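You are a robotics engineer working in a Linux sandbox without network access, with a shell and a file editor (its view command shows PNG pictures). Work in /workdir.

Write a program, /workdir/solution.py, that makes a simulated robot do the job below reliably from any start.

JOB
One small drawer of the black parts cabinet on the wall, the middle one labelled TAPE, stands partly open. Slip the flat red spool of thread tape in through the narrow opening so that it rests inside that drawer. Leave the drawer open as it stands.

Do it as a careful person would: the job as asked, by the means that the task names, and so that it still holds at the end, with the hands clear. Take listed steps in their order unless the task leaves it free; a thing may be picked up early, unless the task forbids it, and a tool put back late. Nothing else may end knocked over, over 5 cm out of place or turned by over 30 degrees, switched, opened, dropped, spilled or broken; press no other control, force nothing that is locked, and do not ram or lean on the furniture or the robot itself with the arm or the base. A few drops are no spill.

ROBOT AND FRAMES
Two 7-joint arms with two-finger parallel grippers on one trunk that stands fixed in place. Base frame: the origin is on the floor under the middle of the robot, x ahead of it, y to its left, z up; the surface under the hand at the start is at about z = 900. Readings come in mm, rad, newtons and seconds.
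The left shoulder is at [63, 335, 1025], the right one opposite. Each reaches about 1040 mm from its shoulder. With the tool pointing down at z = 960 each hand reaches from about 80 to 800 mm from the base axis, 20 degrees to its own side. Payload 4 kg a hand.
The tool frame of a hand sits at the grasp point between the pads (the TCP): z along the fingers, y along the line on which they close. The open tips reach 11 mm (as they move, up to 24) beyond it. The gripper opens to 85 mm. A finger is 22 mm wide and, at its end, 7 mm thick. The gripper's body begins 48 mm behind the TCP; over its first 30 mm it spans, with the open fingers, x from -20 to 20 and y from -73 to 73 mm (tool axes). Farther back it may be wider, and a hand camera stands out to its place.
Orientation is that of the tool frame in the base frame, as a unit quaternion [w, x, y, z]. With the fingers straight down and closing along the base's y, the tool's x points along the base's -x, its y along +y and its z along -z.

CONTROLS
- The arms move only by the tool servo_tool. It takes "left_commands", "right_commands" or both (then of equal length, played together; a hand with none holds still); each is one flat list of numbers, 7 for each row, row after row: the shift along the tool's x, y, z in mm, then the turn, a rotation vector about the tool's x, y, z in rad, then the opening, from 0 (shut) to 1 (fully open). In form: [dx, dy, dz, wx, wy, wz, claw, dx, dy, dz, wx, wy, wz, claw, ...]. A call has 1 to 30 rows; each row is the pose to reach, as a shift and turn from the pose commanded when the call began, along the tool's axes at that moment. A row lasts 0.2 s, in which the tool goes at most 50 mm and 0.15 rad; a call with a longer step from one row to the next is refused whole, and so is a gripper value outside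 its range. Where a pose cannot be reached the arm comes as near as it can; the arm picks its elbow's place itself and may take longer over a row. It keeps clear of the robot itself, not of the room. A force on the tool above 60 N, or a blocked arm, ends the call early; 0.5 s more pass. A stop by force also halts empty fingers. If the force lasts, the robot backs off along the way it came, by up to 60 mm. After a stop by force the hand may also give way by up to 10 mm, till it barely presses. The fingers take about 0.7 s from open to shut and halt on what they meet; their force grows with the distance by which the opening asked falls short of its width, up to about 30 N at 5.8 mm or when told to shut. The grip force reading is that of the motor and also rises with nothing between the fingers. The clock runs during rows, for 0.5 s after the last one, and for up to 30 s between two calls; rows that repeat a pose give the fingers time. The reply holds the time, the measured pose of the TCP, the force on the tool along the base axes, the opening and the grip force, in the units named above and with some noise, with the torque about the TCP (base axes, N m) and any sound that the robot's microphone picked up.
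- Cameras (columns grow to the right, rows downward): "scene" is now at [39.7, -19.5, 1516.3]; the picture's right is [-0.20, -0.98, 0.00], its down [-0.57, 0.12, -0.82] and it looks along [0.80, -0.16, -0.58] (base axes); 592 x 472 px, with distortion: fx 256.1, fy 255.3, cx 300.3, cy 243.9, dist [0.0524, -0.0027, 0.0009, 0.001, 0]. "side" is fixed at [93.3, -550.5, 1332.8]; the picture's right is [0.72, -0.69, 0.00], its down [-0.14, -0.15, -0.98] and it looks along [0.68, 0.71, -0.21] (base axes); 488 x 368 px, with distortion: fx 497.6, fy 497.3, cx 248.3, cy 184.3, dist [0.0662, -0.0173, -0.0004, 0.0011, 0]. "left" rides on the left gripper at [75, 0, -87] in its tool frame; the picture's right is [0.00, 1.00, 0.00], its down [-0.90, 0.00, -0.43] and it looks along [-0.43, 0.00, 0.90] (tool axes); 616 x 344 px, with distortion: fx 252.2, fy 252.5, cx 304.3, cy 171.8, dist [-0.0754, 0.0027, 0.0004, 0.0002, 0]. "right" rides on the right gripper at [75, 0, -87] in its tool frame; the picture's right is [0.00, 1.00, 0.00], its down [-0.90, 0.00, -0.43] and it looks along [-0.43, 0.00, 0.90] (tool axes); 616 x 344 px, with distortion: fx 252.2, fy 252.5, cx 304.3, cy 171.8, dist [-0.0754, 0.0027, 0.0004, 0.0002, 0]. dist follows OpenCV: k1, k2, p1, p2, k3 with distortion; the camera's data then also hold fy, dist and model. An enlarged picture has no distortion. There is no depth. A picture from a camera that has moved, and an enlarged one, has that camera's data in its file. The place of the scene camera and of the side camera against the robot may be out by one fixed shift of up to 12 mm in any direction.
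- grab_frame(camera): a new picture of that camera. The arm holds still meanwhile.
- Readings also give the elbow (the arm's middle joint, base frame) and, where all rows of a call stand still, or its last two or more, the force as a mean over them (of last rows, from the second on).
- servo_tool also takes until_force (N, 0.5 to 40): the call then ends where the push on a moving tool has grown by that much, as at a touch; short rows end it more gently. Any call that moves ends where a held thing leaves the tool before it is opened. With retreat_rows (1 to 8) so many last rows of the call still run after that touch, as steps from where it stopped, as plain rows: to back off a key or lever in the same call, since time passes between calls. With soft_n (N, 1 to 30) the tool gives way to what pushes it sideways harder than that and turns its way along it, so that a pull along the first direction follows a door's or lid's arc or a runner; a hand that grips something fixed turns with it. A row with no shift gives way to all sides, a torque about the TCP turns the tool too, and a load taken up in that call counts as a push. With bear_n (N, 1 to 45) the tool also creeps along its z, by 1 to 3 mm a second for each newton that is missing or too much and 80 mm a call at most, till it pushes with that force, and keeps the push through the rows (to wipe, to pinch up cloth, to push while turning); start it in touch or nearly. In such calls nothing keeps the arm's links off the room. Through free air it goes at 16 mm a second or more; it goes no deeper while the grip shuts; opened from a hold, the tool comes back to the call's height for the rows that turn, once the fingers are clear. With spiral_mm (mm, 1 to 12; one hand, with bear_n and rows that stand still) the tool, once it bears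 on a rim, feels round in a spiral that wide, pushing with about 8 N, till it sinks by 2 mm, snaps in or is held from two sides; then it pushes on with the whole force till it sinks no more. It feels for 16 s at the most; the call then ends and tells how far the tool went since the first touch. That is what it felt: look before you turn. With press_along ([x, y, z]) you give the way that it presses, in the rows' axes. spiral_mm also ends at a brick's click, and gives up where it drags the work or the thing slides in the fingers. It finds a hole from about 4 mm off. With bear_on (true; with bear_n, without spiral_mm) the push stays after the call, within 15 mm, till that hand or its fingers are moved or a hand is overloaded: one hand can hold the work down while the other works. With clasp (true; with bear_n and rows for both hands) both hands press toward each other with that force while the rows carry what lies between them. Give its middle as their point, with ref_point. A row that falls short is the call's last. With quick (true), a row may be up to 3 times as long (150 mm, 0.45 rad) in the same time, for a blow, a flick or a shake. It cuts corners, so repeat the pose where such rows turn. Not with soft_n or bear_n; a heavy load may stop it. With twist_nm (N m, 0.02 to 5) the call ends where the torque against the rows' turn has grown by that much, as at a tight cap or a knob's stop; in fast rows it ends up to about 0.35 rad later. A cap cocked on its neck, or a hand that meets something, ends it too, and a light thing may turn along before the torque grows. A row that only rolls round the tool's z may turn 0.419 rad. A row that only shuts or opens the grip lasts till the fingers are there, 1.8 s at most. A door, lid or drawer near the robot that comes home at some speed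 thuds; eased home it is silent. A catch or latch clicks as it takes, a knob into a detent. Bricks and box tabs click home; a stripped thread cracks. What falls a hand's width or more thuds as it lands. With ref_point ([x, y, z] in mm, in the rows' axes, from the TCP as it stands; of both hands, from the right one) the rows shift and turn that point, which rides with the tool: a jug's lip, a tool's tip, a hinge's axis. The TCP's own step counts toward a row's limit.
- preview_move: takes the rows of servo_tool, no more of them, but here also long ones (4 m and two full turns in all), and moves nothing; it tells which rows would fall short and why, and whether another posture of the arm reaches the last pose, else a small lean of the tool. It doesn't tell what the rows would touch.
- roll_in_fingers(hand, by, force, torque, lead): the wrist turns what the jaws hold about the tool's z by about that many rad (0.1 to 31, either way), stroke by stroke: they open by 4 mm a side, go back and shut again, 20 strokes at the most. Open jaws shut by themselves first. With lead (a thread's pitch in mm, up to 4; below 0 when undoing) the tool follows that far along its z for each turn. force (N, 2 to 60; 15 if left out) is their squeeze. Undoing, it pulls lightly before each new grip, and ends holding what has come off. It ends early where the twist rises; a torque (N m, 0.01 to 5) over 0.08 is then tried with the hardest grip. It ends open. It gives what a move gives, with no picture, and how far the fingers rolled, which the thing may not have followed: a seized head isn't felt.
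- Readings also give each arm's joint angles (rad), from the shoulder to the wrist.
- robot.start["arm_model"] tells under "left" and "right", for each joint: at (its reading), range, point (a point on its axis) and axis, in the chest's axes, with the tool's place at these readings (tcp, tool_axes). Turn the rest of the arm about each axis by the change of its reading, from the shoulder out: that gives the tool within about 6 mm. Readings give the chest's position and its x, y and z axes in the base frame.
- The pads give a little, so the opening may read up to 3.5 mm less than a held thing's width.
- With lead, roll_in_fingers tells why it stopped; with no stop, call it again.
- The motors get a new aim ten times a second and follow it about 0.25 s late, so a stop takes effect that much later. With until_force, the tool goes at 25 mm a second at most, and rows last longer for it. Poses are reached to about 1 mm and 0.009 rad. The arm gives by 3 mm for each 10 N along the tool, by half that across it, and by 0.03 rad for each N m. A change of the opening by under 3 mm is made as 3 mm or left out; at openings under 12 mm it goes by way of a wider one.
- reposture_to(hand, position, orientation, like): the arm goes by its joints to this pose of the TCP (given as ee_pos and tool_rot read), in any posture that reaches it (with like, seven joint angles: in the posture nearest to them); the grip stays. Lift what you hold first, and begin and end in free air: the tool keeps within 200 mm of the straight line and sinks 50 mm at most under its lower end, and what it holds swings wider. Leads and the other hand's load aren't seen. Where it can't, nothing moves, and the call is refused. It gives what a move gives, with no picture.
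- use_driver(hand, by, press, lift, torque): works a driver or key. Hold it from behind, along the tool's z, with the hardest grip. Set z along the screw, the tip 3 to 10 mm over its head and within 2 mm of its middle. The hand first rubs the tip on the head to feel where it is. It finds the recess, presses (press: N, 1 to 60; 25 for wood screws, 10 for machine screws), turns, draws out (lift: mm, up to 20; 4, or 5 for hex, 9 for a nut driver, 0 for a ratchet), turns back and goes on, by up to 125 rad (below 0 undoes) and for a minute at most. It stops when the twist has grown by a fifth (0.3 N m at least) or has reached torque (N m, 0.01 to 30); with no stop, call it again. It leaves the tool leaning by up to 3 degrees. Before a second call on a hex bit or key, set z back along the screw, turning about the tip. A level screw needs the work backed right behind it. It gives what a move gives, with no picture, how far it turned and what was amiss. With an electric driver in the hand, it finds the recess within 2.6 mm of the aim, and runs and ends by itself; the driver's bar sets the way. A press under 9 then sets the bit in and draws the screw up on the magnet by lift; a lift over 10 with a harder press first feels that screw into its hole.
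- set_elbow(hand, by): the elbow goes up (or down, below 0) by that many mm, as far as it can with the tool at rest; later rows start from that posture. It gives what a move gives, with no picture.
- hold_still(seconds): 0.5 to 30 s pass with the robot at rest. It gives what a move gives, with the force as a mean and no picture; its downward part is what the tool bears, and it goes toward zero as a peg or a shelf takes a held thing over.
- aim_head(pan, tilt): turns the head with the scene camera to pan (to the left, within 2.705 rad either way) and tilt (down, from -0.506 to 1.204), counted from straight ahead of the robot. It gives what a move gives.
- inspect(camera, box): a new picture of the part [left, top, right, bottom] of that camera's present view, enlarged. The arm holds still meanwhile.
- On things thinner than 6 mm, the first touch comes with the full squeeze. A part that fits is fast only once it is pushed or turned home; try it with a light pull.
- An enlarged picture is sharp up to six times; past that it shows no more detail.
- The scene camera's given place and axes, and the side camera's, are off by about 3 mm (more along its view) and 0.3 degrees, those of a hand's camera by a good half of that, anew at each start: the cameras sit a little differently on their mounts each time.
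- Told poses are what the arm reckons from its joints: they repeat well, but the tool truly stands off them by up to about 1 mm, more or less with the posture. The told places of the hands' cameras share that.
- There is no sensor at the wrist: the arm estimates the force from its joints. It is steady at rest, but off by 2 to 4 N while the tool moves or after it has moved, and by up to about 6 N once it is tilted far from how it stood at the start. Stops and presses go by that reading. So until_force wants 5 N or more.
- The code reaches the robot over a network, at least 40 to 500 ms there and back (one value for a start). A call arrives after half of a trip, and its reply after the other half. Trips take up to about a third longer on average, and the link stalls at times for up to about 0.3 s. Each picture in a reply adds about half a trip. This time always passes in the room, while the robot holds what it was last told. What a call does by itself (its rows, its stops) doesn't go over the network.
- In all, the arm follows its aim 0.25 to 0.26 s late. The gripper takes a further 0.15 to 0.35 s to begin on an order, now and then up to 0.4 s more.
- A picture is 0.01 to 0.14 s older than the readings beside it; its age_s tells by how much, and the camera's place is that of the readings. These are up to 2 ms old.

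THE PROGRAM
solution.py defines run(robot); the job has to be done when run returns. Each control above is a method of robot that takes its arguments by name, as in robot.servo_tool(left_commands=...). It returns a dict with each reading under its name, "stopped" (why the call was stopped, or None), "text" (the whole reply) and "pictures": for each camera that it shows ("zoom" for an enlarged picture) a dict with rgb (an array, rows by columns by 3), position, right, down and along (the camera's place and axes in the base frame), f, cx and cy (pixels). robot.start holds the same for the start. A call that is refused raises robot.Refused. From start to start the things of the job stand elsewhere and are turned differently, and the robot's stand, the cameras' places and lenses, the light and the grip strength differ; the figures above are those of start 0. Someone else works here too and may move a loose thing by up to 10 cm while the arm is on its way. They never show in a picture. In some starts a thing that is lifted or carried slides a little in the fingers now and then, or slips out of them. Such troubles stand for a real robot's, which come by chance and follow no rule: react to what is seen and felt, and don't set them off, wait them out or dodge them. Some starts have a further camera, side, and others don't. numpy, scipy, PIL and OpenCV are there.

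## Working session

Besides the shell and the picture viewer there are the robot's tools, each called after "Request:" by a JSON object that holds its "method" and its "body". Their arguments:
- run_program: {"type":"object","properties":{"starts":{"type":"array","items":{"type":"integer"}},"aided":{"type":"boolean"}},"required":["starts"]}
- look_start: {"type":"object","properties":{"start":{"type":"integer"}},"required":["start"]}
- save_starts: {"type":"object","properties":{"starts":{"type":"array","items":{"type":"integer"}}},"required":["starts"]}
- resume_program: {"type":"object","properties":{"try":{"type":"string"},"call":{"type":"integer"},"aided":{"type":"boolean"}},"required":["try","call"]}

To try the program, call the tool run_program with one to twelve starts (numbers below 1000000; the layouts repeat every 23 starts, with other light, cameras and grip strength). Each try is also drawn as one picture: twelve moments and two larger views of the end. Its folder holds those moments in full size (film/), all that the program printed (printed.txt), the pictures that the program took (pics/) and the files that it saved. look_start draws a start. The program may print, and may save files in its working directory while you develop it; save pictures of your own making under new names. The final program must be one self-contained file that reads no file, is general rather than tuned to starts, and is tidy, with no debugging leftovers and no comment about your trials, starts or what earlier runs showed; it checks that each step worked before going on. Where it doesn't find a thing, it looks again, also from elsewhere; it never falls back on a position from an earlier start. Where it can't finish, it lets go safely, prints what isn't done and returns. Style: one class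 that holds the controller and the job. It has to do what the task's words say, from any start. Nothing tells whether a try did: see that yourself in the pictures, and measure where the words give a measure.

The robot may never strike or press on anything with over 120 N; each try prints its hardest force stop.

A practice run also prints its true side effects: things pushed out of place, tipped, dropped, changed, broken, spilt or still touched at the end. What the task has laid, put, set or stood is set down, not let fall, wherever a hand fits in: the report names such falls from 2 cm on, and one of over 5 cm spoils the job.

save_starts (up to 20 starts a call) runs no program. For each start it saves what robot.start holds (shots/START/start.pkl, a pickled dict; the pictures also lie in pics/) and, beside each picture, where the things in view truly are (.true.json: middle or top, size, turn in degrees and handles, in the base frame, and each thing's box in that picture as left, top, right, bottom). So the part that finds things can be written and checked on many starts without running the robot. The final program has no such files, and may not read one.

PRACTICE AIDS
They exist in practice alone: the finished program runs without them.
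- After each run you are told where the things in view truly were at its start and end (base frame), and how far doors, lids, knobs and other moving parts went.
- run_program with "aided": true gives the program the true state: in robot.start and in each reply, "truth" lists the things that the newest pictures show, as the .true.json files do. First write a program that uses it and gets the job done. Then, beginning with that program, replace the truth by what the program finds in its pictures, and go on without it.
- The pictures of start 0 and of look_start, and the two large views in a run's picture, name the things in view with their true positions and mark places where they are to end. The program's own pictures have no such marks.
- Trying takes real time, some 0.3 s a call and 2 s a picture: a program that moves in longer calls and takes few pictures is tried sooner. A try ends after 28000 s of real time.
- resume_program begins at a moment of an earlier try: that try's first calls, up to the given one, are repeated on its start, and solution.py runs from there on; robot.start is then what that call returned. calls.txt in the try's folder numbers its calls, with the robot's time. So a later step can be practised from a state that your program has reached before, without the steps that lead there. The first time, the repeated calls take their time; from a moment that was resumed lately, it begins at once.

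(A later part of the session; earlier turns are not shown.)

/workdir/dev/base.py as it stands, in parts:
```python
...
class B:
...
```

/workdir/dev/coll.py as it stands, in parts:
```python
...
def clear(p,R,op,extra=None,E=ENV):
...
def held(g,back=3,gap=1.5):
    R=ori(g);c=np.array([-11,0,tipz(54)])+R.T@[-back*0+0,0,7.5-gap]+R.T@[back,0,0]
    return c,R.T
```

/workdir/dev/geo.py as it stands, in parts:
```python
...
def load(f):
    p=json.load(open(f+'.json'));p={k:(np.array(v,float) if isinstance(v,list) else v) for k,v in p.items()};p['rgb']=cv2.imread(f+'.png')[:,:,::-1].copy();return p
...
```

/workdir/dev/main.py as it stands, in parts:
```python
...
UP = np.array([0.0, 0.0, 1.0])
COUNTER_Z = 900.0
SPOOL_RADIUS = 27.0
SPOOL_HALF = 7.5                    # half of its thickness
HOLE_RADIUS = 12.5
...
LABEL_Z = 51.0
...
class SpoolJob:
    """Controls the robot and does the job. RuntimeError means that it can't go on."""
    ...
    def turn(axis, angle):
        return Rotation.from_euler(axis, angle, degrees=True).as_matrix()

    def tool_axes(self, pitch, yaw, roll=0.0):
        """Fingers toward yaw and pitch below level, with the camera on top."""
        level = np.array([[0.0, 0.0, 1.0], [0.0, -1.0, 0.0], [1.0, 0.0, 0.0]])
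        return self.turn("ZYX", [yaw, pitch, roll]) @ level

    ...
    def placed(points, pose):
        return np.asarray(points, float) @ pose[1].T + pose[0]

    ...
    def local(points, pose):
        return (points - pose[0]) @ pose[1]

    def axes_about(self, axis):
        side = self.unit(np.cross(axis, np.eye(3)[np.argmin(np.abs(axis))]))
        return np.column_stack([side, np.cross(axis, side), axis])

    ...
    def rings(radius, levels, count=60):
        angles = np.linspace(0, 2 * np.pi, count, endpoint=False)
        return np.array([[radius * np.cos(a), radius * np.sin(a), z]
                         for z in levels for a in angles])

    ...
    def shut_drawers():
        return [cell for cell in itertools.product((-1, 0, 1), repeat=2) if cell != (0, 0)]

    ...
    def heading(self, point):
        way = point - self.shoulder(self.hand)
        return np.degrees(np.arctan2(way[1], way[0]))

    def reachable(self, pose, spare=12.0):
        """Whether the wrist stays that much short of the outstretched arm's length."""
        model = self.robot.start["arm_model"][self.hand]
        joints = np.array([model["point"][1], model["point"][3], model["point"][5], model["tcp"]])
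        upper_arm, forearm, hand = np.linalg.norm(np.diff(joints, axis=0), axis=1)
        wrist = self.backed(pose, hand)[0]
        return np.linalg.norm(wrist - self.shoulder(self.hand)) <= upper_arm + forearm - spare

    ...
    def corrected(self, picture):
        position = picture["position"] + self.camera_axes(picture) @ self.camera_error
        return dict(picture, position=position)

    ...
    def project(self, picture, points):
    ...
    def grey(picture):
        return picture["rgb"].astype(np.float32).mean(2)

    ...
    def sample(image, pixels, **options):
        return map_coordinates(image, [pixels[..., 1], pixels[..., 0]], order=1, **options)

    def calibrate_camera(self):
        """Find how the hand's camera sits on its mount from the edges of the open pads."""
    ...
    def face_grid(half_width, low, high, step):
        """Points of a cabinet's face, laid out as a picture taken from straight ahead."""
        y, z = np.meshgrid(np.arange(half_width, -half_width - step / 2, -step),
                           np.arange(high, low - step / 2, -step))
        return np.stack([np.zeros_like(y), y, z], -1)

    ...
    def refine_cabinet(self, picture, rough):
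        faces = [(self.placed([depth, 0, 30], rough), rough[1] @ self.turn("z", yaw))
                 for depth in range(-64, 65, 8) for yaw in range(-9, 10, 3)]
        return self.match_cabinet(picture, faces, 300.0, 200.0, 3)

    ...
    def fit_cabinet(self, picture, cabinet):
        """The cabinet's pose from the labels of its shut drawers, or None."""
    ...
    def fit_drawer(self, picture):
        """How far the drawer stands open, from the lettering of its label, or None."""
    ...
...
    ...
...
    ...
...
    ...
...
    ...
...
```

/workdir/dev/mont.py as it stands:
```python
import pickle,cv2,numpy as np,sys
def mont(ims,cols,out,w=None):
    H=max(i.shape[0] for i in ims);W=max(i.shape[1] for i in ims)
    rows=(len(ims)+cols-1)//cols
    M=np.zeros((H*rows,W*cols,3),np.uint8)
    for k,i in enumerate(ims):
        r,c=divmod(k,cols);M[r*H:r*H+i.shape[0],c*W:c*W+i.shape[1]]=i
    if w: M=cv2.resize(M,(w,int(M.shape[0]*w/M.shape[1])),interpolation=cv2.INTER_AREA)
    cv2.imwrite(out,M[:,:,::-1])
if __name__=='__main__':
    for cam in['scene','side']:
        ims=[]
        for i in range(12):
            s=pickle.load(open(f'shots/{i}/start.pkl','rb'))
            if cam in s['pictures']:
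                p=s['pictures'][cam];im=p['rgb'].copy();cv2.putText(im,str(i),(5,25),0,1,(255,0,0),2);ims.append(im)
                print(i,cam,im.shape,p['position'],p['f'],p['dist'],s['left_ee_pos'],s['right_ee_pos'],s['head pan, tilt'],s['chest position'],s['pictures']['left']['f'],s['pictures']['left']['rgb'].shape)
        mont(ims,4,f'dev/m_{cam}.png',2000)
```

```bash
        raise RuntimeError("the open TAPE drawer could not be measured")

    # ------------------------------------------------------------------ the spool

    @staticmethod
    def red_blobs(picture, join):
        """Masks of the red things in a picture, largest first; parts join px apart are one."""
        red, green, blue = cv2.split(cv2.GaussianBlur(picture["rgb"].astype(np.float32), (0, 0), 0.6))
        mask = (red > 1.75 * green + 6) & (red > 1.6 * blue + 6) & (green - blue < 0.3 * (red - blue))
        size = 2 * int(join / 2) + 1
        joined = cv2.dilate(mask.astype(np.uint8), np.ones((size, size), np.uint8))
        labels = cv2.connectedComponents(joined)[1] * mask
        areas = np.bincount(labels.ravel())[1:]
        return [(labels == i + 1).astype(np.uint8) for i in np.argsort(-areas)[:12] if areas[i] > 20]

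    @staticmethod
    def hull(blob):
        return cv2.fillConvexPoly(np.zeros_like(blob), cv2.convexHull(cv2.findNonZero(blob)), 1)

    def spool_guesses(self, picture):
        """Places on the counter where the picture shows something red of the spool's size."""
        guesses = []
        for blob in self.red_blobs(picture, 3):
            rays = self.rays(picture, cv2.convexHull(cv2.findNonZero(blob)))
            ray = self.rays(picture, cv2.findNonZero(self.hull(blob)).mean(0))[0]
            if ray[2] > -0.15:
                continue
            distance = (COUNTER_Z + SPOOL_HALF - picture["position"][2]) / ray[2]
            place = picture["position"] + distance * ray
            size = distance * np.linalg.norm(rays[:, None] - rays, axis=-1).max() / (2 * SPOOL_RADIUS)
            if 0.55 < size < 1.6 and self.spool_view(place):
                guesses.append((abs(size - 1), place))
        return [place for _, place in sorted(guesses, key=lambda guess: guess[0])]

    def fit_spool(self, picture, near, axis, within):
        """Fit the spool to the red blob nearest to near. Returns (middle, axis) or None."""
        eye = picture["position"]
        distance = np.linalg.norm(near - eye)
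        radius = picture["f"] * SPOOL_RADIUS / distance
        found = []
        for blob in self.red_blobs(picture, 0.5 * radius):
            ray = self.rays(picture, cv2.findNonZero(self.hull(blob)).mean(0))[0]
            off = np.linalg.norm(eye + distance * ray - near)
            if off < within and blob.sum() > 0.2 * radius ** 2:
                found.append((off, blob, ray))
        for _, blob, ray in sorted(found, key=lambda item: item[0]):
            spool = self.fit_outline(picture, blob, eye + distance * ray, axis)
            if spool:
                return spool
        return None

    def fit_outline(self, picture, blob, middle, axis):
        """Fit the spool's rim and hole to a blob, with the given axis if that explains it."""
        def border(mask):
            contours, _ = cv2.findContours(mask, cv2.RETR_EXTERNAL, cv2.CHAIN_APPROX_NONE)
            return [contour[:, 0].astype(float) for contour in contours]

        def misfit(v, start):
            frame = v[:3], self.axes_about(self.unit(start @ [v[3], v[4], 1]))
            origin, ways = self.local(picture["position"], frame), rays @ frame[1]
            slopes = ways[:, :2] / np.where(np.abs(ways[:, 2:]) < 1e-6, 1e-6, ways[:, 2:])
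            top = origin[:2] + (SPOOL_HALF - origin[2]) * slopes
            through = -2 * SPOOL_HALF * slopes
            share = np.clip(-(top * through).sum(1) / ((through ** 2).sum(1) + 1e-9), 0, 1)
            least = np.linalg.norm(top + share[:, None] * through, axis=1)
            most = np.linalg.norm([top, top + through], axis=2).max(0)
            fringe = 0.5 * np.linalg.norm(origin) / picture["f"]
            return np.concatenate([least[:len(rim)] - SPOOL_RADIUS + fringe,
                                   most[len(rim):] - HOLE_RADIUS, 2 * v[3:]])

        def fit_from(start):
            fit = least_squares(misfit, [*middle, 0, 0], args=(start,), loss="soft_l1",
                                f_scale=0.4, x_scale=[1, 1, 1, 0.02, 0.02], max_nfev=40)
            return np.abs(fit.fun).mean(), fit.x[:3], self.unit(start @ [*fit.x[3:], 1])

        solid = self.hull(blob)
        rim = border(solid)[0]
        holes = [hole for hole in border(solid - blob) if len(hole) > 0.15 * len(rim)
                 and np.linalg.norm(hole - rim.mean(0), axis=1).max() < 0.33 * np.ptp(rim, axis=0).max()]
        stride = len(rim) // 100 + 1
        rim = rim[::stride]
        rays = self.rays(picture, np.vstack([rim] + [hole[::stride] for hole in holes]))
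        pixel = max(np.linalg.norm(middle - picture["position"]) / picture["f"], 0.7)
        frame = self.axes_about(axis)
        best = fit_from(frame)
        if best[0] > 0.45 * pixel:
            others = [fit_from(frame @ self.turn("ZY", [around, tilt]))
                      for tilt in (35, 80) for around in range(0, 360, 60)]
            best = min([(0.75 * best[0], *best[1:])] + others, key=lambda fit: fit[0])
        return best[1:] if best[0] < 0.8 * pixel else None

    def see_spool(self, near, axis, within):
        """Measure the spool with the hand's camera. Returns it (or None) and the picture."""
        picture = self.look()
        spool = self.fit_spool(picture, near, axis, within)
        if spool:
            spool = self.fit_spool(self.look_closely(picture, spool[0]), spool[0], axis, 20)
        return spool, picture

    def spool_view(self, place):
        """The steepest pose from which the hand's camera sees a place and what is around it."""
        points = self.hand_points(FULL_OPENING)[::3]
        for pitch in range(75, 5, -5):
            axes = self.tool_axes(pitch, self.heading(place))
            sight = axes @ self.turn("y", 12 - CAMERA_TILT) @ UP
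            camera = place - 320 * sight
            pose = camera - axes @ CAMERA_IN_TOOL, axes
            if (self.reachable(pose, 25) and self.clearance(self.placed(points, pose)) > 30
                    and self.clearance(np.linspace(camera, place, 40)) > 25):
                return pose
        return None

    def search_places(self):
        """Yield places where the spool may lie, looking from ever more viewpoints."""
        for camera in self.robot.start["pictures"]:
            yield from self.spool_guesses(self.look(camera))[:2]
        self.travel(self.home)
        for pan, tilt in ((0.0, 0.7), (0.5, 0.8), (-0.6, 0.8)):
            self.robot.aim_head(pan=pan, tilt=tilt)
            yield from self.spool_guesses(self.look("scene"))[:2]
        self.robot.aim_head(pan=0.0, tilt=0.6)
        for aside, depth in itertools.product((0, 220, -220), (-80, -300, -520)):
            place = self.placed([depth, aside, 0], self.cabinet)
            yield np.array([place[0], place[1], COUNTER_Z + SPOOL_HALF])

    def find_spool(self):
        """Bring the hand's camera over the spool. Returns the spool and that picture."""
        for place in self.search_places():
            for _ in range(3):
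                view = self.spool_view(place)
                if view is None:
                    break
                self.travel(view)
                spool, picture = self.see_spool(place, UP, 220)
                if spool is None:
                    break
                if np.linalg.norm(spool[0] - place) < 35:
                    return spool, picture
                place = spool[0]
        raise RuntimeError("the red spool was not found within reach")

    def free_room(self, picture, middle, axis):
        """A function that tells how far points are, seen from above, from the spool's neighbours."""
        shade = cv2.GaussianBlur(np.log(picture["rgb"].astype(np.float32) + 20), (0, 0), 1.0)
        edges = (np.hypot(*np.gradient(shade, axis=(0, 1))).max(2) > 0.04).astype(np.uint8)
        spool = self.spool_points(middle, axis)
        outline = cv2.convexHull(self.project(picture, spool).round().astype(np.int32))
        cv2.fillConvexPoly(edges, outline, 0)
        cv2.polylines(edges, [outline], True, 0, 11)
        _, labels, stats, _ = cv2.connectedComponentsWithStats(edges)
        edges[stats[labels, cv2.CC_STAT_AREA] < 40] = 0

        foot = np.array([middle[0], middle[1], spool[:, 2].min()])
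        ways, radii = self.rings(1, [0], 180), np.arange(SPOOL_RADIUS, 220)
        pixels = self.project(picture, foot + radii[:, None, None] * ways)
        blocked = self.sample(edges.astype(np.float32), pixels, cval=1) > 0.5
        blocked[-1] = True
        free = radii[blocked.argmax(0)]
        neighbours = cKDTree(free[:, None] * ways[:, :2])

        def room(points):
            flat = points[:, :2] - foot[:2]
            way = np.round(np.arctan2(flat[:, 1], flat[:, 0]) * len(ways) / (2 * np.pi)).astype(int)
            return neighbours.query(flat)[0] * np.sign(free[way] - np.linalg.norm(flat, axis=1))
        return room

    def check_hold(self):
        """Measure how the spool sits in the fingers. Tells whether it is still there."""
        if not self.grips_spool():
            self.held = None
            return False
        pose = self.pose()
        spool, _ = self.see_spool(self.placed(self.held[0], pose), pose[1] @ self.held[1], 40)
        if spool and np.linalg.norm(self.local(spool[0], pose) - self.held[0]) < 25:
            self.held = self.local(spool[0], pose), spool[1] @ pose[1]
        return True

    def over_tray(self, middle):
        x, y, _ = self.local(middle, self.cabinet)
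        return 0 < x + self.drawer_out < DRAWER_DEPTH and abs(y) < DRAWER_HALF_WIDTH

    def spool_in_drawer(self):
        """Look down into the drawer, then deep into it, for the spool."""
        tray = self.placed([-self.drawer_out / 3, 0, SPOOL_HALF], self.cabinet)
        axes = self.tool_axes(25, self.heading(tray))
        above = self.placed([-self.drawer_out, 0, FRONT_HEIGHT + 60], self.cabinet), axes
        for view in (above, self.cabinet_view(250)):
            self.travel(view)
            spool, _ = self.see_spool(tray, UP, 110)
            if spool and self.over_tray(spool[0]) and abs(spool[0][2] - tray[2]) < SPOOL_RADIUS:
                return True
        return False

    # ------------------------------------------------------------------ planning

    def grasp_pose(self, middle, axis, axes):
        """The pose nearest to axes that has the spool's diameter low between the fingertips."""
        closing = self.unit(axes[:, 1] - (axes[:, 1] @ axis) * axis)
        along = self.unit(axes[:, 2] - (axes[:, 2] @ closing) * closing)
        axes = np.column_stack([np.cross(closing, along), closing, along])
        height = middle[2] - self.spool_points(middle, axis)[:, 2].min()
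        below_axis, over_counter = 5.0, 1.5
        spare = (height - over_counter - abs(closing[2]) * (SPOOL_RADIUS + 14)
                 - PAD_HALF * abs(axes[2, 0]) + below_axis * axes[2, 0])
        depth = np.clip(spare / max(-along[2], 0.2), 1.5, 9)
        return middle - axes @ [-below_axis, 0, self.tip_reach(2 * SPOOL_RADIUS) - depth], axes

    @staticmethod
    def hover_pose(grasp):
        return grasp[0] - 30 * grasp[1][:, 2] + 10 * UP, grasp[1]

    def can_grasp(self, grasp, points):
        return all(self.reachable(pose) and self.clearance(self.placed(points, pose)) > 15
                   for pose in (grasp, self.hover_pose(grasp)))

    def plan_grasp(self, middle, axis, room):
        """The steepest grasp that keeps the hand off the cabinet and the spool's neighbours."""
        points = self.hand_points(APPROACH_OPENING)[::3]
        options = []
        for pitch, swing in itertools.product(range(STEEPEST_GRASP, 20, -5), range(-100, 101, 10)):
            axes = self.tool_axes(pitch, self.heading(middle) + swing)
            skew = abs(axes[:, 1] @ axis)
            if skew > 0.2 or abs(swing) * np.cos(np.radians(pitch)) > 30:
                continue
            grasp = self.grasp_pose(middle, axis, axes)
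            hand = self.placed(points, grasp)
            hand = hand[hand[:, 2] < middle[2] + 95]
            space = (room(hand) + 0.5 * np.maximum(hand[:, 2] - middle[2] - 15, 0)).min()
            merit = 4 * min(space, 8) + min(space, 20) + pitch - 0.05 * abs(swing) - 100 * skew
            options.append((merit, grasp))
        options.sort(key=lambda option: -option[0])
        return next((grasp for _, grasp in options if self.can_grasp(grasp, points)), None)

    def plan_rest_spot(self, middle, axis, room):
        """The free place near the spool where it could be gripped most steeply."""
        points = self.hand_points(APPROACH_OPENING)[::3]
        here = np.array([*middle[:2], self.spool_points(middle, axis)[:, 2].min() + SPOOL_HALF])
        spots = here + np.vstack([self.rings(radius, [0], 24) for radius in range(20, 170, 20)])
        spots = [here, *spots[room(spots) > 2 * SPOOL_RADIUS]]
        for pitch, spot in itertools.product(range(STEEPEST_GRASP, 30, -10), spots):
            grasp = self.grasp_pose(spot, UP, self.tool_axes(pitch, self.heading(spot)))
            if self.can_grasp(grasp, points):
                return spot
        return here

    def lowest_pose(self, axes, x, y, points, margin):
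        """The pose that has the spool's middle over (x, y) in the drawer, as low as it can go."""
        position = self.placed([x, y, 0], self.cabinet) - axes @ self.held[0]
        spool = self.local(self.placed(self.spool_points(*self.held), (position, axes)), self.cabinet)
        points = self.local(self.placed(points, (position, axes)), self.cabinet)
        lift = 1.0 - points[:, 2].min()
        for low, high in self.drawer_boxes():
            outside = np.maximum(np.maximum(low - points, points - high)[:, :2], 0)
            slack = margin ** 2 - (outside ** 2).sum(1)
            over = slack > 0
            lift = np.max(high[2] + np.sqrt(slack[over]) - points[over, 2], initial=lift)
        return (position + lift * UP, axes), lift + spool[:, 2].min()

    def plan_release(self, margin):
        """Poses from above the drawer down to the release, and the gap left under the spool."""
        points = self.moving_points(RELEASE_OPENING)
        into, across = self.cabinet[1][:, 0], self.cabinet[1][:, 1]
        nearest = max(-self.drawer_out + 50, -45)
        options = []
        for swing, lean, x, y in itertools.product((-4, 0, 4), (0.7, 0.85, 1.0),
                                                   nearest + np.arange(-16, 29, 4), (-6, 0, 6)):
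            yaw = self.heading(self.cabinet[0]) + swing
            for pitch in np.arange(50, 10, -0.5):
                axes = self.tool_axes(pitch, yaw)
                along_front = np.degrees(np.arctan(-(axes[:, 0] @ across) / (axes[:, 1] @ across)))
                axes = self.tool_axes(pitch, yaw, lean * along_front)
                on_floor = self.placed([x, y, SPOOL_HALF], self.cabinet) - axes @ self.held[0]
                if not self.reachable((on_floor, axes), 6):
                    continue
                pose, gap = self.lowest_pose(axes, x, y, points, margin)
                if self.reachable(pose, 6):
                    options.append((gap + 0.1 * x + 0.03 * abs(y) - 0.1 * pitch, gap, pose))
                    break
        for _, gap, release in sorted(options, key=lambda option: option[0]):
            entry = self.backed(release, 22)
            rise = FRONT_HEIGHT + 15 - gap
            above = (release[0] + rise * UP - 45 * into,
                     Rotation.from_rotvec(-0.07 * across).as_matrix() @ release[1])
            if (self.path_clearance([entry, release], points, 5) > margin - 0.7
                    and self.path_clearance([above, entry], points, 5) > margin - 0.7):
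                return [above, entry, self.backed(release, 5), release], gap
        return None, np.inf

    # ------------------------------------------------------------------ the job

    def prepare(self):
        """Clear the head's view, find the cabinet and turn the nearer hand's camera toward it."""
        for hand in ("left", "right"):
            position, axes = self.pose(hand)
            shoulder = self.shoulder(hand)
            swing = np.degrees(np.arctan2(*(position - shoulder)[1::-1]))
            aside = np.array([shoulder[0] + 320, 0.95 * shoulder[1], position[2]])
            self.move((aside, self.turn("z", -swing) @ axes), hand=hand)
        self.find_cabinet()
        self.hand = "left" if self.cabinet[0][1] > 40 else "right"

        position, axes = self.pose()
        model = self.robot.start["arm_model"][self.hand]
        sense = -np.sign(model["axis"][6][2] * self.state[self.hand + "_joint angles"][6])
        facing = np.degrees(np.arctan2(axes[1, 0], axes[0, 0]))
        half_turn = sense * (-sense * facing % 360) / 2
        self.home = position + (100, 0, 0), self.tool_axes(65, 0)
        if not (self.move((position + (30, 0, 0), self.turn("z", half_turn) @ axes))
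                and self.move(self.home)):
            raise RuntimeError("the hand could not be turned toward the cabinet")
        for view in ((330, 0), (380, 80), (380, -80), (450, 0)):
            self.travel(self.cabinet_view(*view))
            if self.calibrate_camera():
                return
        raise RuntimeError("the hand's camera could not be checked against the fingers")

    def pick(self):
        """Grip the spool and lift it off the counter. Tells whether the hand holds it."""
        def settled(spool):
            return spool[0], UP if abs(spool[1][2]) > np.cos(np.radians(9)) else spool[1]

        if self.opening < FULL_OPENING:
            self.grip(FULL_OPENING)
        spool, picture = self.find_spool()
        middle, axis = settled(spool)
        room = self.free_room(picture, middle, axis)
        grasp = self.plan_grasp(middle, axis, room)
        if grasp is None:
            raise RuntimeError("the spool lies where the hand can't grip it")
        self.rest_spot = self.plan_rest_spot(middle, axis, room)

        self.opening = APPROACH_OPENING
        hover = self.hover_pose(grasp)
        high = self.backed(hover, 60)
        if self.can_grasp(high, self.hand_points(APPROACH_OPENING)):
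            self.travel(high)
        if not self.travel(hover):
            return False
        spool, _ = self.see_spool(middle, axis, 25)
        if spool and np.linalg.norm((spool[0] - middle)[:2]) < 10:
            self.rest_spot[2] += spool[0][2] - middle[2]
            middle, axis = settled(spool)
            grasp = self.grasp_pose(middle, axis, grasp[1])
            hover = self.hover_pose(grasp)
            if self.move(self.between(hover, grasp, 0.5), step=10, guard=10):
                self.move(grasp, step=4, guard=8)
            spool = self.fit_spool(self.look(), middle, axis, 6)
            if spool and np.linalg.norm(self.pose()[0] - grasp[0]) < 5:
                self.grip(HOLD_OPENING)
                self.held = self.local(middle, self.pose()), axis @ self.pose()[1]
                if not self.grips_spool():
                    self.let_go(APPROACH_OPENING)
        self.move(hover, step=12)
        return self.held is not None and self.check_hold()

    def let_go(self, opening):
        self.grip(opening)
        self.held = None

    def rest_pose(self):
        """The pose that lays the held spool on its rest spot, as flat as the arm can."""
        middle, axis = self.held
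        flat = np.degrees(np.arctan2(-axis[2], axis[0])) % 180
        points = self.moving_points(APPROACH_OPENING)
        for pitch in np.arange(min(flat, 95) if 22 < flat < 150 else STEEPEST_GRASP, 15, -3):
            axes = self.tool_axes(pitch, self.heading(self.rest_spot))
            position = self.rest_spot - axes @ middle
            position[2] = self.rest_spot[2] - SPOOL_HALF - (points @ axes[2]).min()
            if self.can_grasp((position, axes), points):
                break
        return position, axes

    def lay_down(self):
        """Lay the spool back on the counter and lift the hand off it."""
        rest = self.rest_pose()
        hover = self.hover_pose(rest)
        if self.travel(hover) and self.check_hold():
            self.move(self.rest_pose(), step=4, guard=6)
        elif self.grips_spool():
            return
        self.let_go(APPROACH_OPENING)
        self.move(self.hover_pose(self.pose()), step=12)

    def place(self, margin):
        """Carry the spool into the drawer and let go, or lay it down for a better grip."""
        for stage in range(4):
            planned = self.spool_points(*self.held)
            path, gap = self.plan_release(margin)
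            if gap > (GENTLE_GAP if self.regrips < 2 else LARGEST_GAP):
                self.regrips += 1
                break
            if stage == 0:
                before = path[0][0] - 100 * self.cabinet[1][:, 0], path[0][1]
                arrived = self.travel(before) and self.move(path[0], step=25)
            else:
                arrived = self.move(path[0], step=10)
            if not self.check_hold():
                return
            slid = cKDTree(planned).query(self.spool_points(*self.held))[0].max()
            if arrived and slid < 2.5 and self.lower_in(path):
                return
        self.lay_down()

    def lower_in(self, path):
        """Follow the path into the drawer, let go and come back. Tells if the hand is empty."""
        above, entry, almost, release = path
        planned = self.held[0]
        if self.move(entry, step=8, guard=8) and self.check_hold():
            if np.linalg.norm(self.held[0] - planned) < 2.5:
                if self.move(almost, step=4, guard=7):
                    self.move(release, step=2, guard=6)
                if np.linalg.norm(self.pose()[0] - release[0]) < 10:
                    self.let_go(RELEASE_OPENING)
                self.move(entry, step=6)
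        self.move(above, step=10)
        return self.held is None or not self.check_hold()

    def work(self):
        self.prepare()
        self.measure_cabinet()
        stood_open = self.drawer_out
        for attempt in range(ATTEMPTS):
            if not self.held and not self.pick():
                continue
            regrips = self.regrips
            self.place(DRAWER_MARGIN + 0.2 * attempt)
            if not self.held and self.regrips == regrips and self.spool_in_drawer():
                break
        else:
            raise RuntimeError("the spool could not be brought into the drawer")
        self.travel(self.cabinet_view(250))
        stands_open = self.fit_drawer(self.look())
        self.travel(self.home)
        if stands_open is None or abs(stands_open - stood_open) > 5:
            print("The spool rests in the TAPE drawer, but the drawer may not stand as it did.")
        else:
            print("Done: the spool rests in the TAPE drawer, which stands open as it did.")

    def run(self):
        try:
            self.work()
        except (RuntimeError, self.robot.Refused) as trouble:
            print(f"Not done: the spool is not known to rest in the TAPE drawer; {trouble}.")
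            if self.held:
                self.lay_down()
            if self.home:
                self.travel(self.home)


def run(robot):
    SpoolJob(robot).run()
E
cat > dev/t6.py <<'E'
import os;os.environ['OPENBLAS_NUM_THREADS']='1'
import pickle,time,numpy as np,json
import main
from main import *
np.set_printoptions(precision=1,suppress=True,linewidth=200)
class Fake:
    def __init__(s,st):s.start=st
    def grab_frame(s,camera):return s.start
    def aim_head(s,**k):pass
ls=main.least_squares;last=[None]
def spy(*a,**k):last[0]=ls(*a,**k);return last[0]
main.least_squares=spy
E=[];Rz=[]
for i in range(12):
    st=pickle.load(open(f'shots/{i}/start.pkl','rb'));j=SpoolJob(Fake(st))
    tr={t['name']:t for t in json.load(open(f'shots/{i}/pics/000_scene.true.json'))['things']}
    T=np.array(tr['scrubbing brush']['centre'])+[343+30,101,153]
    out=[]
    for h in('left','right'):
        j.hand=h;ok=j.calibrate_camera();E.append(last[0].x);Rz.append(last[0].fun.reshape(6,8).mean(1));out+=[ok,last[0].x,round(np.percentile(np.abs(last[0].fun),80),2)]
    t=time.time();rf=j.refine_cabinet
    def r2(*a):
        r=rf(*a);out.append(round(r[0],2));return r
    j.refine_cabinet=r2
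    try:j.find_cabinet()
    except RuntimeError:print(i,*out,'no');continue
    print(i,*out,j.cabinet[0]-T,round(np.degrees(np.arcsin(j.cabinet[1][1,0]))),round(time.time()-t,1),[g-tr['thread tape spool']['centre'] for g in j.spool_guesses(st['pictures']['scene'])])
print(np.mean(E,0),np.std(E,0),np.mean(Rz,0)*10,np.std(Rz,0)*10)
E
python3 dev/t6.py
```

```text
0 True [-0.  -1.5  0.8] 0.5 True [ 1.1 -0.6 -2. ] 0.39 0.58 [4.9 8.  2. ] 0 0.8 [array([10.4,  8.8,  0.5])]
1 True [ 0.7  1.3 -1.6] 0.4 True [ 0.1  2.8 -0.7] 0.32 0.6 [ 5. -7.  2.] 0 0.8 [array([ 9.4, -6.1,  0.5])]
2 True [-0.7 -0.1  0.1] 0.49 True [-0.2  1.1 -0.1] 0.3 0.61 [ 4.9 10.   5. ] 0 0.8 [array([16.2, 10.9,  0.5])]
3 True [-1.7  0.2 -1.1] 0.52 True [ 0.6  0.3 -0.2] 0.41 0.57 [5. 7. 2.] 0 0.7 [array([9.2, 5.5, 0.5])]
4 True [1.  0.6 1.8] 0.54 True [1.5 0.3 0.7] 0.72 0.5 [ 4.9 -4.  -1. ] 0 0.7 [array([ 5.7, -0.1,  0.5])]
5 True [-0.2  1.7 -0.1] 0.42 True [2.3 1.  2.4] 0.47 0.63 [ 4.9 -5.  -4. ] 0 0.7 [array([ 6.8, -4.8,  0.5])]
6 True [ 1.5 -0.5 -0.2] 0.45 True [0.2 0.4 5.2] 0.51 0.61 [0.8 4.  2. ] 0 0.7 [array([1. , 1.4, 0.5])]
7 True [ 0.8  0.2 -0.3] 0.39 True [ 1.5  0.4 -2. ] 0.36 0.62 [12.9  1.   2. ] 0 0.7 [array([19.1, -0. ,  0.5]), array([   88.6, -1314.8,     0.5])]
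8 True [ 3.1 -1.4 -2. ] 0.34 True [ 0.5 -1.3 -3.5] 0.31 0.55 [12.9  7.   2. ] 0 0.7 [array([16.5,  7.7,  0.5])]
9 True [-1.5  1.  -0.9] 0.49 True [-0.1 -0.6 -3.2] 0.61 0.64 [-3.  1.  8.] 0 0.8 [array([ 3. , -0.1,  0.5])]
10 True [-0.4 -1.3 -0.3] 0.44 True [ 1.  -0.7  2.3] 0.43 0.6 [ 0.8 -2.   2. ] 0 0.8 [array([12.2, -4.8,  0.5])]
11 True [-1.6 -0.9  2.2] 0.46 True [-1.6  2.4  1.1] 0.58 0.63 [-3.1 10.  -1. ] 0 0.8 [array([-2.1, 10.2,  0.5])]
[ 0.3  0.2 -0.1] [1.2 1.1 1.9] [ 1.2  1.5 -2.7 -1.6  3.5  1.7] [5.  2.9 1.  1.3 1.3 2.5]
```

```bash
cd /workdir; python3 - <<'E'
s=open('dev/main.py').read()
s=s.replace("""            if 0.55 < size < 1.6 and self.spool_view(place):""","""            if 0.55 < size < 1.6 and self.reachable((place, self.tool_axes(25, self.heading(place)))):""")
open('dev/main.py','w').write(s)
E
cat > dev/t7.py <<'E'
import os;os.environ['OPENBLAS_NUM_THREADS']='1'
import pickle,time,numpy as np,json,glob
import main,coll
from main import *
from geo import load
np.set_printoptions(precision=1,suppress=True,linewidth=200)
class Fake:
    def __init__(s,st):s.start=st
    def grab_frame(s,camera):return s.start
ls=main.least_squares;last=[None]
def spy(*a,**k):last[0]=ls(*a,**k);return last[0]
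main.least_squares=spy
j=SpoolJob(Fake(pickle.load(open('shots/5/start.pkl','rb'))));j.calibrate_camera()
T=np.array([933,-46,1095.])
for n in('007','010','014','018','021','032'):
    p=j.corrected(load(f'runs/003_start5/pics/{n}_right'))
    c=j.fit_cabinet(p,(T+[6,5,3],np.eye(3)))
    if c is None: print(n,'none');continue
    j.cabinet=c;print(n,c[0]-T,round(np.degrees(c[1][1,0]),2),last[0].fun,j.fit_drawer(p), [round(a[0],2) for a in [j.refine_cabinet(p,(T+[20,15,10],np.eye(3)))]],j.refine_cabinet(p,(T+[20,15,10],np.eye(3)))[1][0]-T,j.fit_spool(p,np.array([770,0,907.]),UP,100))
j=SpoolJob(Fake(pickle.load(open('shots/6/start.pkl','rb'))));j.calibrate_camera()
for n,S in(('007',[653,-2,907.3]),('009',[653,-2,907.3]),('011',[653,-2,907.3]),('015',[653,-2,907.3]),('020',[653,-2,1038]),('029',[951,-47,1136]),('035',[970,-44,1102]),('043',[970,-44,1102])):
    p=j.corrected(load(f'runs/005_start6/pics/{n}_right'));t=time.time();s=j.fit_spool(p,np.array(S)+3.,UP,100)
    print(n,s and (s[0]-S,np.degrees(np.arcsin(s[1]))),round(np.abs(last[0].fun).mean(),2),round(time.time()-t,2))
for T in([953,4,1095],[953,-46,1095],[903,4,1095],[903,-46,1095],[853,4,1095],[853,-46,1095]):
    j.cabinet=np.array(T)+[30.,0,0],np.eye(3);j.drawer_out=95
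    for g in(85,55):
        G=j.grasp_pose(np.array([600,0,907.5]),UP,j.tool_axes(g,0));j.held=j.local(np.array([600,0,907.5]),G),UP@G[1]
        t=time.time();path,gap=j.plan_release(3.5);t=time.time()-t
        if not path:print(T,g,'none');continue
        p,R=path[-1];cl=coll.clear(p-T,R,60);k=min(cl,key=cl.get)
        print(T,g,j.held[0],'C',p+R@j.held[0]-T,Rotation.from_matrix(R@j.tool_axes(0,0).T).as_euler('ZYX',degrees=True),'gap %.1f'%gap,k,round(cl[k],1),[bool(j.reachable(q,5)) for q in path],round(t,1))
E
python3 dev/t7.py
```

```text
007 none
010 none
014 [0.1 1.3 0.1] -0.02 [-0.2 -0.1  0.2 -0.   0.1 -0.   0.2 -0.1  0.2 -0.3 -5.3  0.9] 95.25 [0.49] [ 4.  0. -2.] (array([776. ,  -0.6, 905.8]), array([ 0., -0.,  1.]))
018 none
021 [0.1 2.5 0.3] -0.05 [ 0.  -0.2 -0.4  0.   0.3 -0.1  0.2 -0.   0.1 -0.1  0.1 -0.  -3.3  0.7] 96.75 [0.26] [4. 0. 1.] None
032 none
007 (array([-1.4, -0.1, -4.1]), array([20.6, -1.3, 69.4])) 0.26 0.03
009 (array([-1.4, -0.1, -2.2]), array([29.9, -1.3, 60.1])) 0.35 0.25
011 (array([-1.2,  0. , -1.8]), array([36.2, -1. , 53.8])) 0.56 0.25
015 None 0.69 0.24
020 None 0.81 0.26
029 (array([-0.9,  0.2, -1.2]), array([ -2.5, -10.6,  79.1])) 5.42 0.27
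035 (array([ 0.7,  0.8, -1.7]), array([-25.3, -14.5,  60.3])) 0.44 0.22
043 (array([ 3.5,  1.5, -4.3]), array([-0.2, -0.5, 89.5])) 0.4 0.01
[953, 4, 1095] 85 [-5.   0.  15.1] C [ 5.  -6.  41.8] [24.2 29.  12.3] gap 15.3 ('innerR', 'front') 2.6 [True, True, True, True] 2.6
[953, 4, 1095] 55 [-5.   0.  17.5] C [ 9.  -6.  40.2] [24.2 28.5 12.1] gap 20.9 ('innerR', 'front') 2.6 [True, True, True, True] 2.5
[953, -46, 1095] 85 [-5.   0.  15.1] C [ 5.  -6.  37.5] [21.4 32.5 11.9] gap 11.5 ('innerR', 'front') 2.7 [True, True, True, True] 2.6
[953, -46, 1095] 55 [-5.   0.  17.5] C [ 9.   0.  35.5] [21.4 32.  11.7] gap 17.5 ('innerL', 'front') 2.5 [True, True, True, True] 2.3
[903, 4, 1095] 85 [-5.   0.  15.1] C [ 9.   0.  28.3] [17.3 38.   9.2] gap 3.4 ('coupR', 'sr') 2.4 [True, True, True, True] 1.9
[903, 4, 1095] 55 [-5.   0.  17.5] C [ 9.   0.  27.8] [17.3 38.   9.2] gap 12.3 ('coupR', 'sr') 2.4 [True, True, True, True] 1.9
[903, -46, 1095] 85 [-5.   0.  15.1] C [ 5.  -6.  24.9] [14.4 42.   8.3] gap 1.0 ('folR', 'sr') 2.2 [True, True, True, True] 1.7
[903, -46, 1095] 55 [-5.   0.  17.5] C [ 9.  -6.  22.4] [14.4 42.   6.8] gap 8.7 ('folR', 'sr') 2.5 [True, True, True, True] 1.6
[853, 4, 1095] 85 [-5.   0.  15.1] C [-3.   0.  23.3] [18.4 48.  11.8] gap 1.0 ('coupR', 'sr') 2.7 [True, True, True, True] 0.9
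[853, 4, 1095] 55 [-5.   0.  17.5] C [ 5.   0.  20.1] [18.4 47.   9.6] gap 8.0 ('folR', 'sr') 2.2 [True, True, True, True] 0.8
[853, -46, 1095] 85 [-5.   0.  15.1] C [-3.   0.  22.6] [15.4 50.   8.3] gap 1.0 ('innerL', 'front') 3.5 [True, True, True, True] 0.5
[853, -46, 1095] 55 [-5.   0.  17.5] C [ 5. -6. 17.] [15.4 50.   8.3] gap 6.3 ('folR', 'sr') 2.1 [True, True, True, True] 0.4
```

```bash
cd /workdir; cat > dev/t8.py <<'E'
exec(open('dev/t7.py').read().split("for n in('007','010'")[0])
from mont import mont
ims=[]
for n in('007','018'):
    p=j.corrected(load(f'runs/003_start5/pics/{n}_right'))
    for c,r in j.shut_drawers()+[(0,0)]:
        g=j.face_grid(50,-22,22,.4)+[-95*(c==r==0),c*140,r*72+51]
        f=j.sample(j.grey(p),j.project(p,g+T));im=np.dstack([f]*3).astype(np.uint8)
        for y in(-30,30):
            for z in(-6.5,6.5):cv2.circle(im,(int((50-y)/.4),int((22-z)/.4)),1,(255,0,0),-1)
        ims.append(im)
j=SpoolJob(Fake(pickle.load(open('shots/6/start.pkl','rb'))));j.calibrate_camera()
mont(ims,6,'dev/a.png');A=cv2.imread('dev/a.png')[:,:,::-1];B=[]
for n,S in(('007',[653,-2,907.3]),('009',[653,-2,907.3]),('015',[653,-2,907.3]),('020',[653,-2,1038])):
    p=j.corrected(load(f'runs/005_start6/pics/{n}_right'));b=j.red_blobs(p,10)[0];u,v=j.project(p,np.array(S)).astype(int)
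    im=cv2.resize(p['rgb'][v-62:v+63,u-62:u+63],None,fx=3,fy=3);m=cv2.resize(b[v-62:v+63,u-62:u+63],None,fx=3,fy=3,interpolation=0)
    cv2.drawContours(im,cv2.findContours(m,1,1)[0],-1,(0,255,0),1)
    for q in j.project(p,np.vstack([j.rings(27,(-7.5,7.5)),j.rings(12.5,(-7.5,7.5),30)])+S):cv2.circle(im,tuple(((q-[u-62,v-62])*3+1).astype(int)),1,(0,200,255),-1)
    B.append(im)
cv2.imwrite('dev/a.png',np.vstack([A[:,:1500],np.hstack(B)])[:,:,::-1])
E
python3 dev/t8.py
```

```text
(no output)
```

View /workdir/dev/a.png

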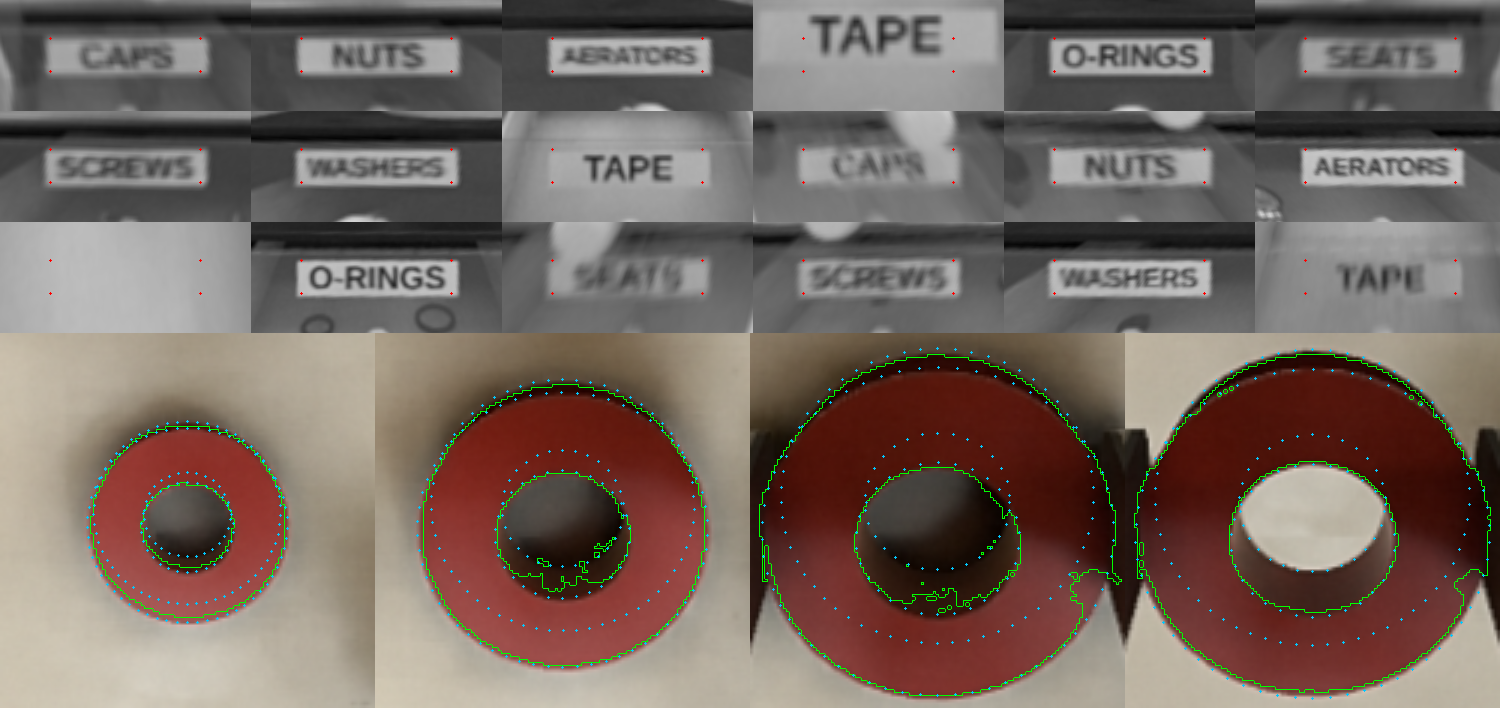

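```bash
cd /workdir; cat > dev/ed.py <<'E'
import re
class Ed:
    def __enter__(s):s.s=open('/workdir/dev/main.py').read();return s
    def __exit__(s,*a):
        if a[0] is None:open('/workdir/dev/main.py','w').write(s.s)
    def rep(s,a,b):
        assert s.s.count(a)==1,(s.s.count(a),a);s.s=s.s.replace(a,b)
    def meth(s,name,new):
        m=re.search(r'(    @staticmethod\n)?    def '+name+r'\(.*?\n\n(?=    @|    def |    # ---|\ndef )',s.s,re.S);assert m,name
        s.s=s.s[:m.start()]+(new.strip('\n')+'\n\n' if new else '')+s.s[m.end():]
E
cd dev; python3 - <<'E'
from ed import Ed
with Ed() as e:
    e.rep("LABEL_Z = 51.0\nLABEL_HALF = (30.0, 6.5)","LABEL_Z = 50.3\nLABEL_HALF = (32.5, 7.0)\nLETTERING_HALF = (17.5, 4.8)        # of the word TAPE")
    e.rep("((16.5, 4.0) - np.abs","(LETTERING_HALF - np.abs")
    e.rep("LABEL_Z - 6.4, LABEL_Z + 6.4","LABEL_Z - 7.6, LABEL_Z + 7.6")
    e.meth('red_blobs','''
    @staticmethod
    def red_blobs(picture, join):
        """Outlines of the red things in a picture, largest first; parts join px apart are one."""
        rgb = cv2.GaussianBlur(picture["rgb"].astype(np.float32), (0, 0), 0.7)
        white = np.median(rgb[rgb[..., 2] >= np.percentile(rgb[..., 2], 85)], axis=0) + 1
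        red, green, blue = np.moveaxis(rgb * white.mean() / white, 2, 0)
        mask = (red > 1.4 * np.maximum(green, blue) + 12) & (green - blue < 0.25 * (red - blue))
        size = 2 * int(join / 2) + 1
        joined = cv2.dilate(mask.astype(np.uint8), np.ones((size, size), np.uint8))
        labels = cv2.connectedComponents(joined)[1] * mask
        areas = np.bincount(labels.ravel())[1:]
        return [cv2.convexHull(np.argwhere(labels.T == i + 1).astype(np.float32))[:, 0]
                for i in np.argsort(-areas)[:12] if areas[i] > 20]
''')
    e.meth('hull','''
    def bearing(self, picture, outline):
        """The direction in which a blob lies, and how far off it is if it is the spool."""
        rays = self.rays(picture, outline)
        width = np.linalg.norm(rays[:, None] - rays, axis=-1).max()
        middle = (outline.min(0) + outline.max(0)) / 2
        return self.rays(picture, middle)[0], 2 * SPOOL_RADIUS / width + SPOOL_HALF
''')
    e.meth('spool_guesses','''
    def spool_guesses(self, picture):
        """Places within reach where the picture shows something red of the spool's size."""
        guesses = []
        for outline in self.red_blobs(picture, 3):
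            ray, by_size = self.bearing(picture, outline)
            distance = (picture["position"][2] - COUNTER_Z - SPOOL_HALF) / max(-ray[2], 0.01)
            place = picture["position"] + distance * ray
            mismatch = abs(np.log(distance / by_size))
            if mismatch < 0.5 and self.reachable((place, self.tool_axes(25, self.heading(place)))):
                guesses.append((mismatch, place))
        return [place for _, place in sorted(guesses, key=lambda guess: guess[0])]
''')
    e.meth('fit_spool','''
    def fit_spool(self, picture, near, axis, within):
        """Fit the spool to the red blob nearest to near. Returns (middle, axis) or None."""
        eye = picture["position"]
        expected = np.linalg.norm(near - eye)
        blobs = []
        for outline in self.red_blobs(picture, picture["f"] * 2 * SPOOL_HALF / expected):
            ray, distance = self.bearing(picture, outline)
            off = np.linalg.norm(eye + expected * ray - near)
            if off < within and 0.6 < distance / expected < 1.6:
                blobs.append((off, eye + distance * ray))
        for _, middle in sorted(blobs, key=lambda blob: blob[0]):
            edge_distance = self.edge_distances(picture, middle)
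            best = min((self.fit_rims(eye, edge_distance, start, axis) for start in (middle, near)),
                       key=lambda fit: fit[0])
            if best[0] > 0.3:
                tilts = [self.axes_about(axis) @ self.turn("ZY", angles) @ UP
                         for angles in itertools.product(range(0, 360, 30), (25, 55, 88))]
                fits = [self.fit_rims(eye, edge_distance, middle, tilted) for tilted in tilts]
                best = min([(best[0] - 0.05, *best[1:]), *fits], key=lambda fit: fit[0])
            if best[0] < 0.5:
                return best[1:]
        return None
''')
    e.meth('fit_outline','''
    def edge_distances(self, picture, middle):
        """A function that tells how far (mm) points near middle appear from the nearest edge."""
        step, half = 0.4, 110
        pixel = (middle - picture["position"]) @ picture["along"] / picture["f"]
        scale = pixel / step
        shift = half - scale * self.project(picture, middle)
        patch = cv2.warpAffine(picture["rgb"], np.column_stack([scale * np.eye(2), shift]),
                               (2 * half, 2 * half), flags=cv2.INTER_CUBIC,
                               borderMode=cv2.BORDER_REPLICATE)
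        patch = cv2.GaussianBlur(np.log(patch.astype(np.float32) + 25), (0, 0), 1.2)
        down, right = (1000 * np.hypot(1.2, scale) * slope for slope in np.gradient(patch, axis=(0, 1)))
        edges = cv2.Canny(right.astype(np.int16), down.astype(np.int16), 45, 90, L2gradient=True)
        distances = step * cv2.distanceTransform(255 - edges, cv2.DIST_L2, cv2.DIST_MASK_PRECISE)
        return lambda points: self.sample(
            distances, scale * self.project(picture, points) + shift, cval=10.0)

    def fit_rims(self, eye, edge_distance, middle, axis):
        """Move the spool till its rims lie on edges. Returns a misfit (0 to 1), middle and axis."""
        def pose_of(v):
            return middle + v[:3], frame @ Rotation.from_rotvec([v[3], v[4], 0]).as_matrix()

        outer, inner = self.rings(SPOOL_RADIUS, [0]), self.rings(HOLE_RADIUS, [0], 36)
        for tolerance in (2.0, 0.8, 0.4):
            frame = self.axes_about(axis if axis @ (eye - middle) > 0 else -axis)
            far = np.vstack([outer, inner]) - SPOOL_HALF * UP
            sight = self.local(eye, (middle, frame)) - far
            crossing = np.linalg.norm((far + sight * 2 * SPOOL_HALF / sight[:, 2:])[:, :2], axis=1)
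            shown = np.r_[crossing[:len(outer)] > SPOOL_RADIUS, crossing[len(outer):] < HOLE_RADIUS]
            rims = np.vstack([far + 2 * SPOOL_HALF * UP, far[shown]])
            fit = least_squares(lambda v: edge_distance(self.placed(rims, pose_of(v))), np.zeros(5),
                                loss="cauchy", f_scale=tolerance, x_scale=[1, 1, 1, 0.03, 0.03],
                                max_nfev=15)
            middle, frame = pose_of(fit.x)
            axis = frame[:, 2]
        return np.minimum(fit.fun, 1).mean(), middle, axis
''')
E
cd ..; python3 - <<'E'
s=open('dev/t7.py').read().split("for T in([953,4")[0].replace("round(np.abs(last[0].fun).mean(),2)","round(min(F),2),len(F));F.clear();print('   '")
s=s.replace("j=SpoolJob(Fake(pickle.load(open('shots/5","""F=[];fr=SpoolJob.fit_rims
def fr2(*a):
    r=fr(*a);F.append(r[0]);return r
SpoolJob.fit_rims=fr2
j=SpoolJob(Fake(pickle.load(open('shots/5""")
open('dev/t9.py','w').write(s)
E
python3 dev/t9.py
```

```text
007 [-0.6 -0.7  0.4] 0.04 [-0.   0.  -0.   0.  -0.  -0.  -0.1 -0.1  0.1  0.1  0.1  0.1  0.  -0.1] 94.5 [0.51] [ 4.  0. -2.] (array([777.3,   1.4, 898.3]), array([-0.1, -0. ,  1. ]))
010 [-0.3  0.   0.4] 0.17 [ 0.   0.   0.  -0.1 -0.1  0.3  0.2 -0.1 -0.2 -0.1 -0.  -0.1] 94.75 [0.49] [ 4.  0. -2.] (array([777.9,  10.7, 892.5]), array([-0., -0.,  1.]))
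014 [-0.5 -0.9  0.7] -0.02 [ 0.1  0.1 -0.1 -0.  -0.1 -0.   0.3  0.  -0.   0.  -0.1 -0.1] 95.0 [0.51] [ 4.  0. -2.] (array([777. ,  -1.8, 897.8]), array([-0.1,  0.1,  1. ]))
018 [-0.3 -0.5  0.5] 0.06 [ 0.3  0.2 -0.   0.2 -0.2 -0.2  0.  -0.1 -0.2  0.1  0.1 -0. ] 94.75 [0.46] [ 4.  0. -2.] (array([775.5,   1.2, 901.7]), array([-0., -0.,  1.]))
021 [-0.7 -0.2  0.8] 0.22 [-0.1  0.  -0.1 -0.1 -0.1 -0.1  0.2 -0.   0.   0.2 -0.   0.  -0.   0.1] 95.5 [0.28] [4. 0. 1.] (array([777.2,   2.7, 904. ]), array([0., 0., 1.]))
032 [-0.4  0.1  0.8] 0.11 [-0.   0.  -0.  -0.  -0.  -0.  -0.  -0.  -0.1  0.1  0.2 -0. ] 94.25 [0.43] [ 4.  0. -2.] None
007 (array([-0.5, -0.2, -1.4]), array([ 0.1, -0.3, 89.7])) 0.15 120
    0.04
009 (array([-0.7, -0.1, -1. ]), array([ 0.9, -0.1, 89.1])) 0.15 2
    0.05
011 (array([-0.7, -0.1, -0.6]), array([ 1.1,  0.4, 88.9])) 0.14 2
    0.04
015 (array([-0.8,  0.1, -0.5]), array([ 1. ,  0.1, 89. ])) 0.14 2
    0.05
020 (array([-0.4,  0.1, -1.5]), array([ 1.1,  0. , 88.9])) 0.14 2
    0.04
029 (array([-0.5,  0.2, -1.4]), array([-36.8, -17.3,  48. ])) 0.14 38
    0.81
035 (array([ 0.1,  0.3, -1.6]), array([-1.2, -0.7, 88.6])) 0.14 2
    0.04
043 (array([ 4.1,  1.6, -5.7]), array([-2.3, -0.2, 87.7])) 0.23 2
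    0.05
```

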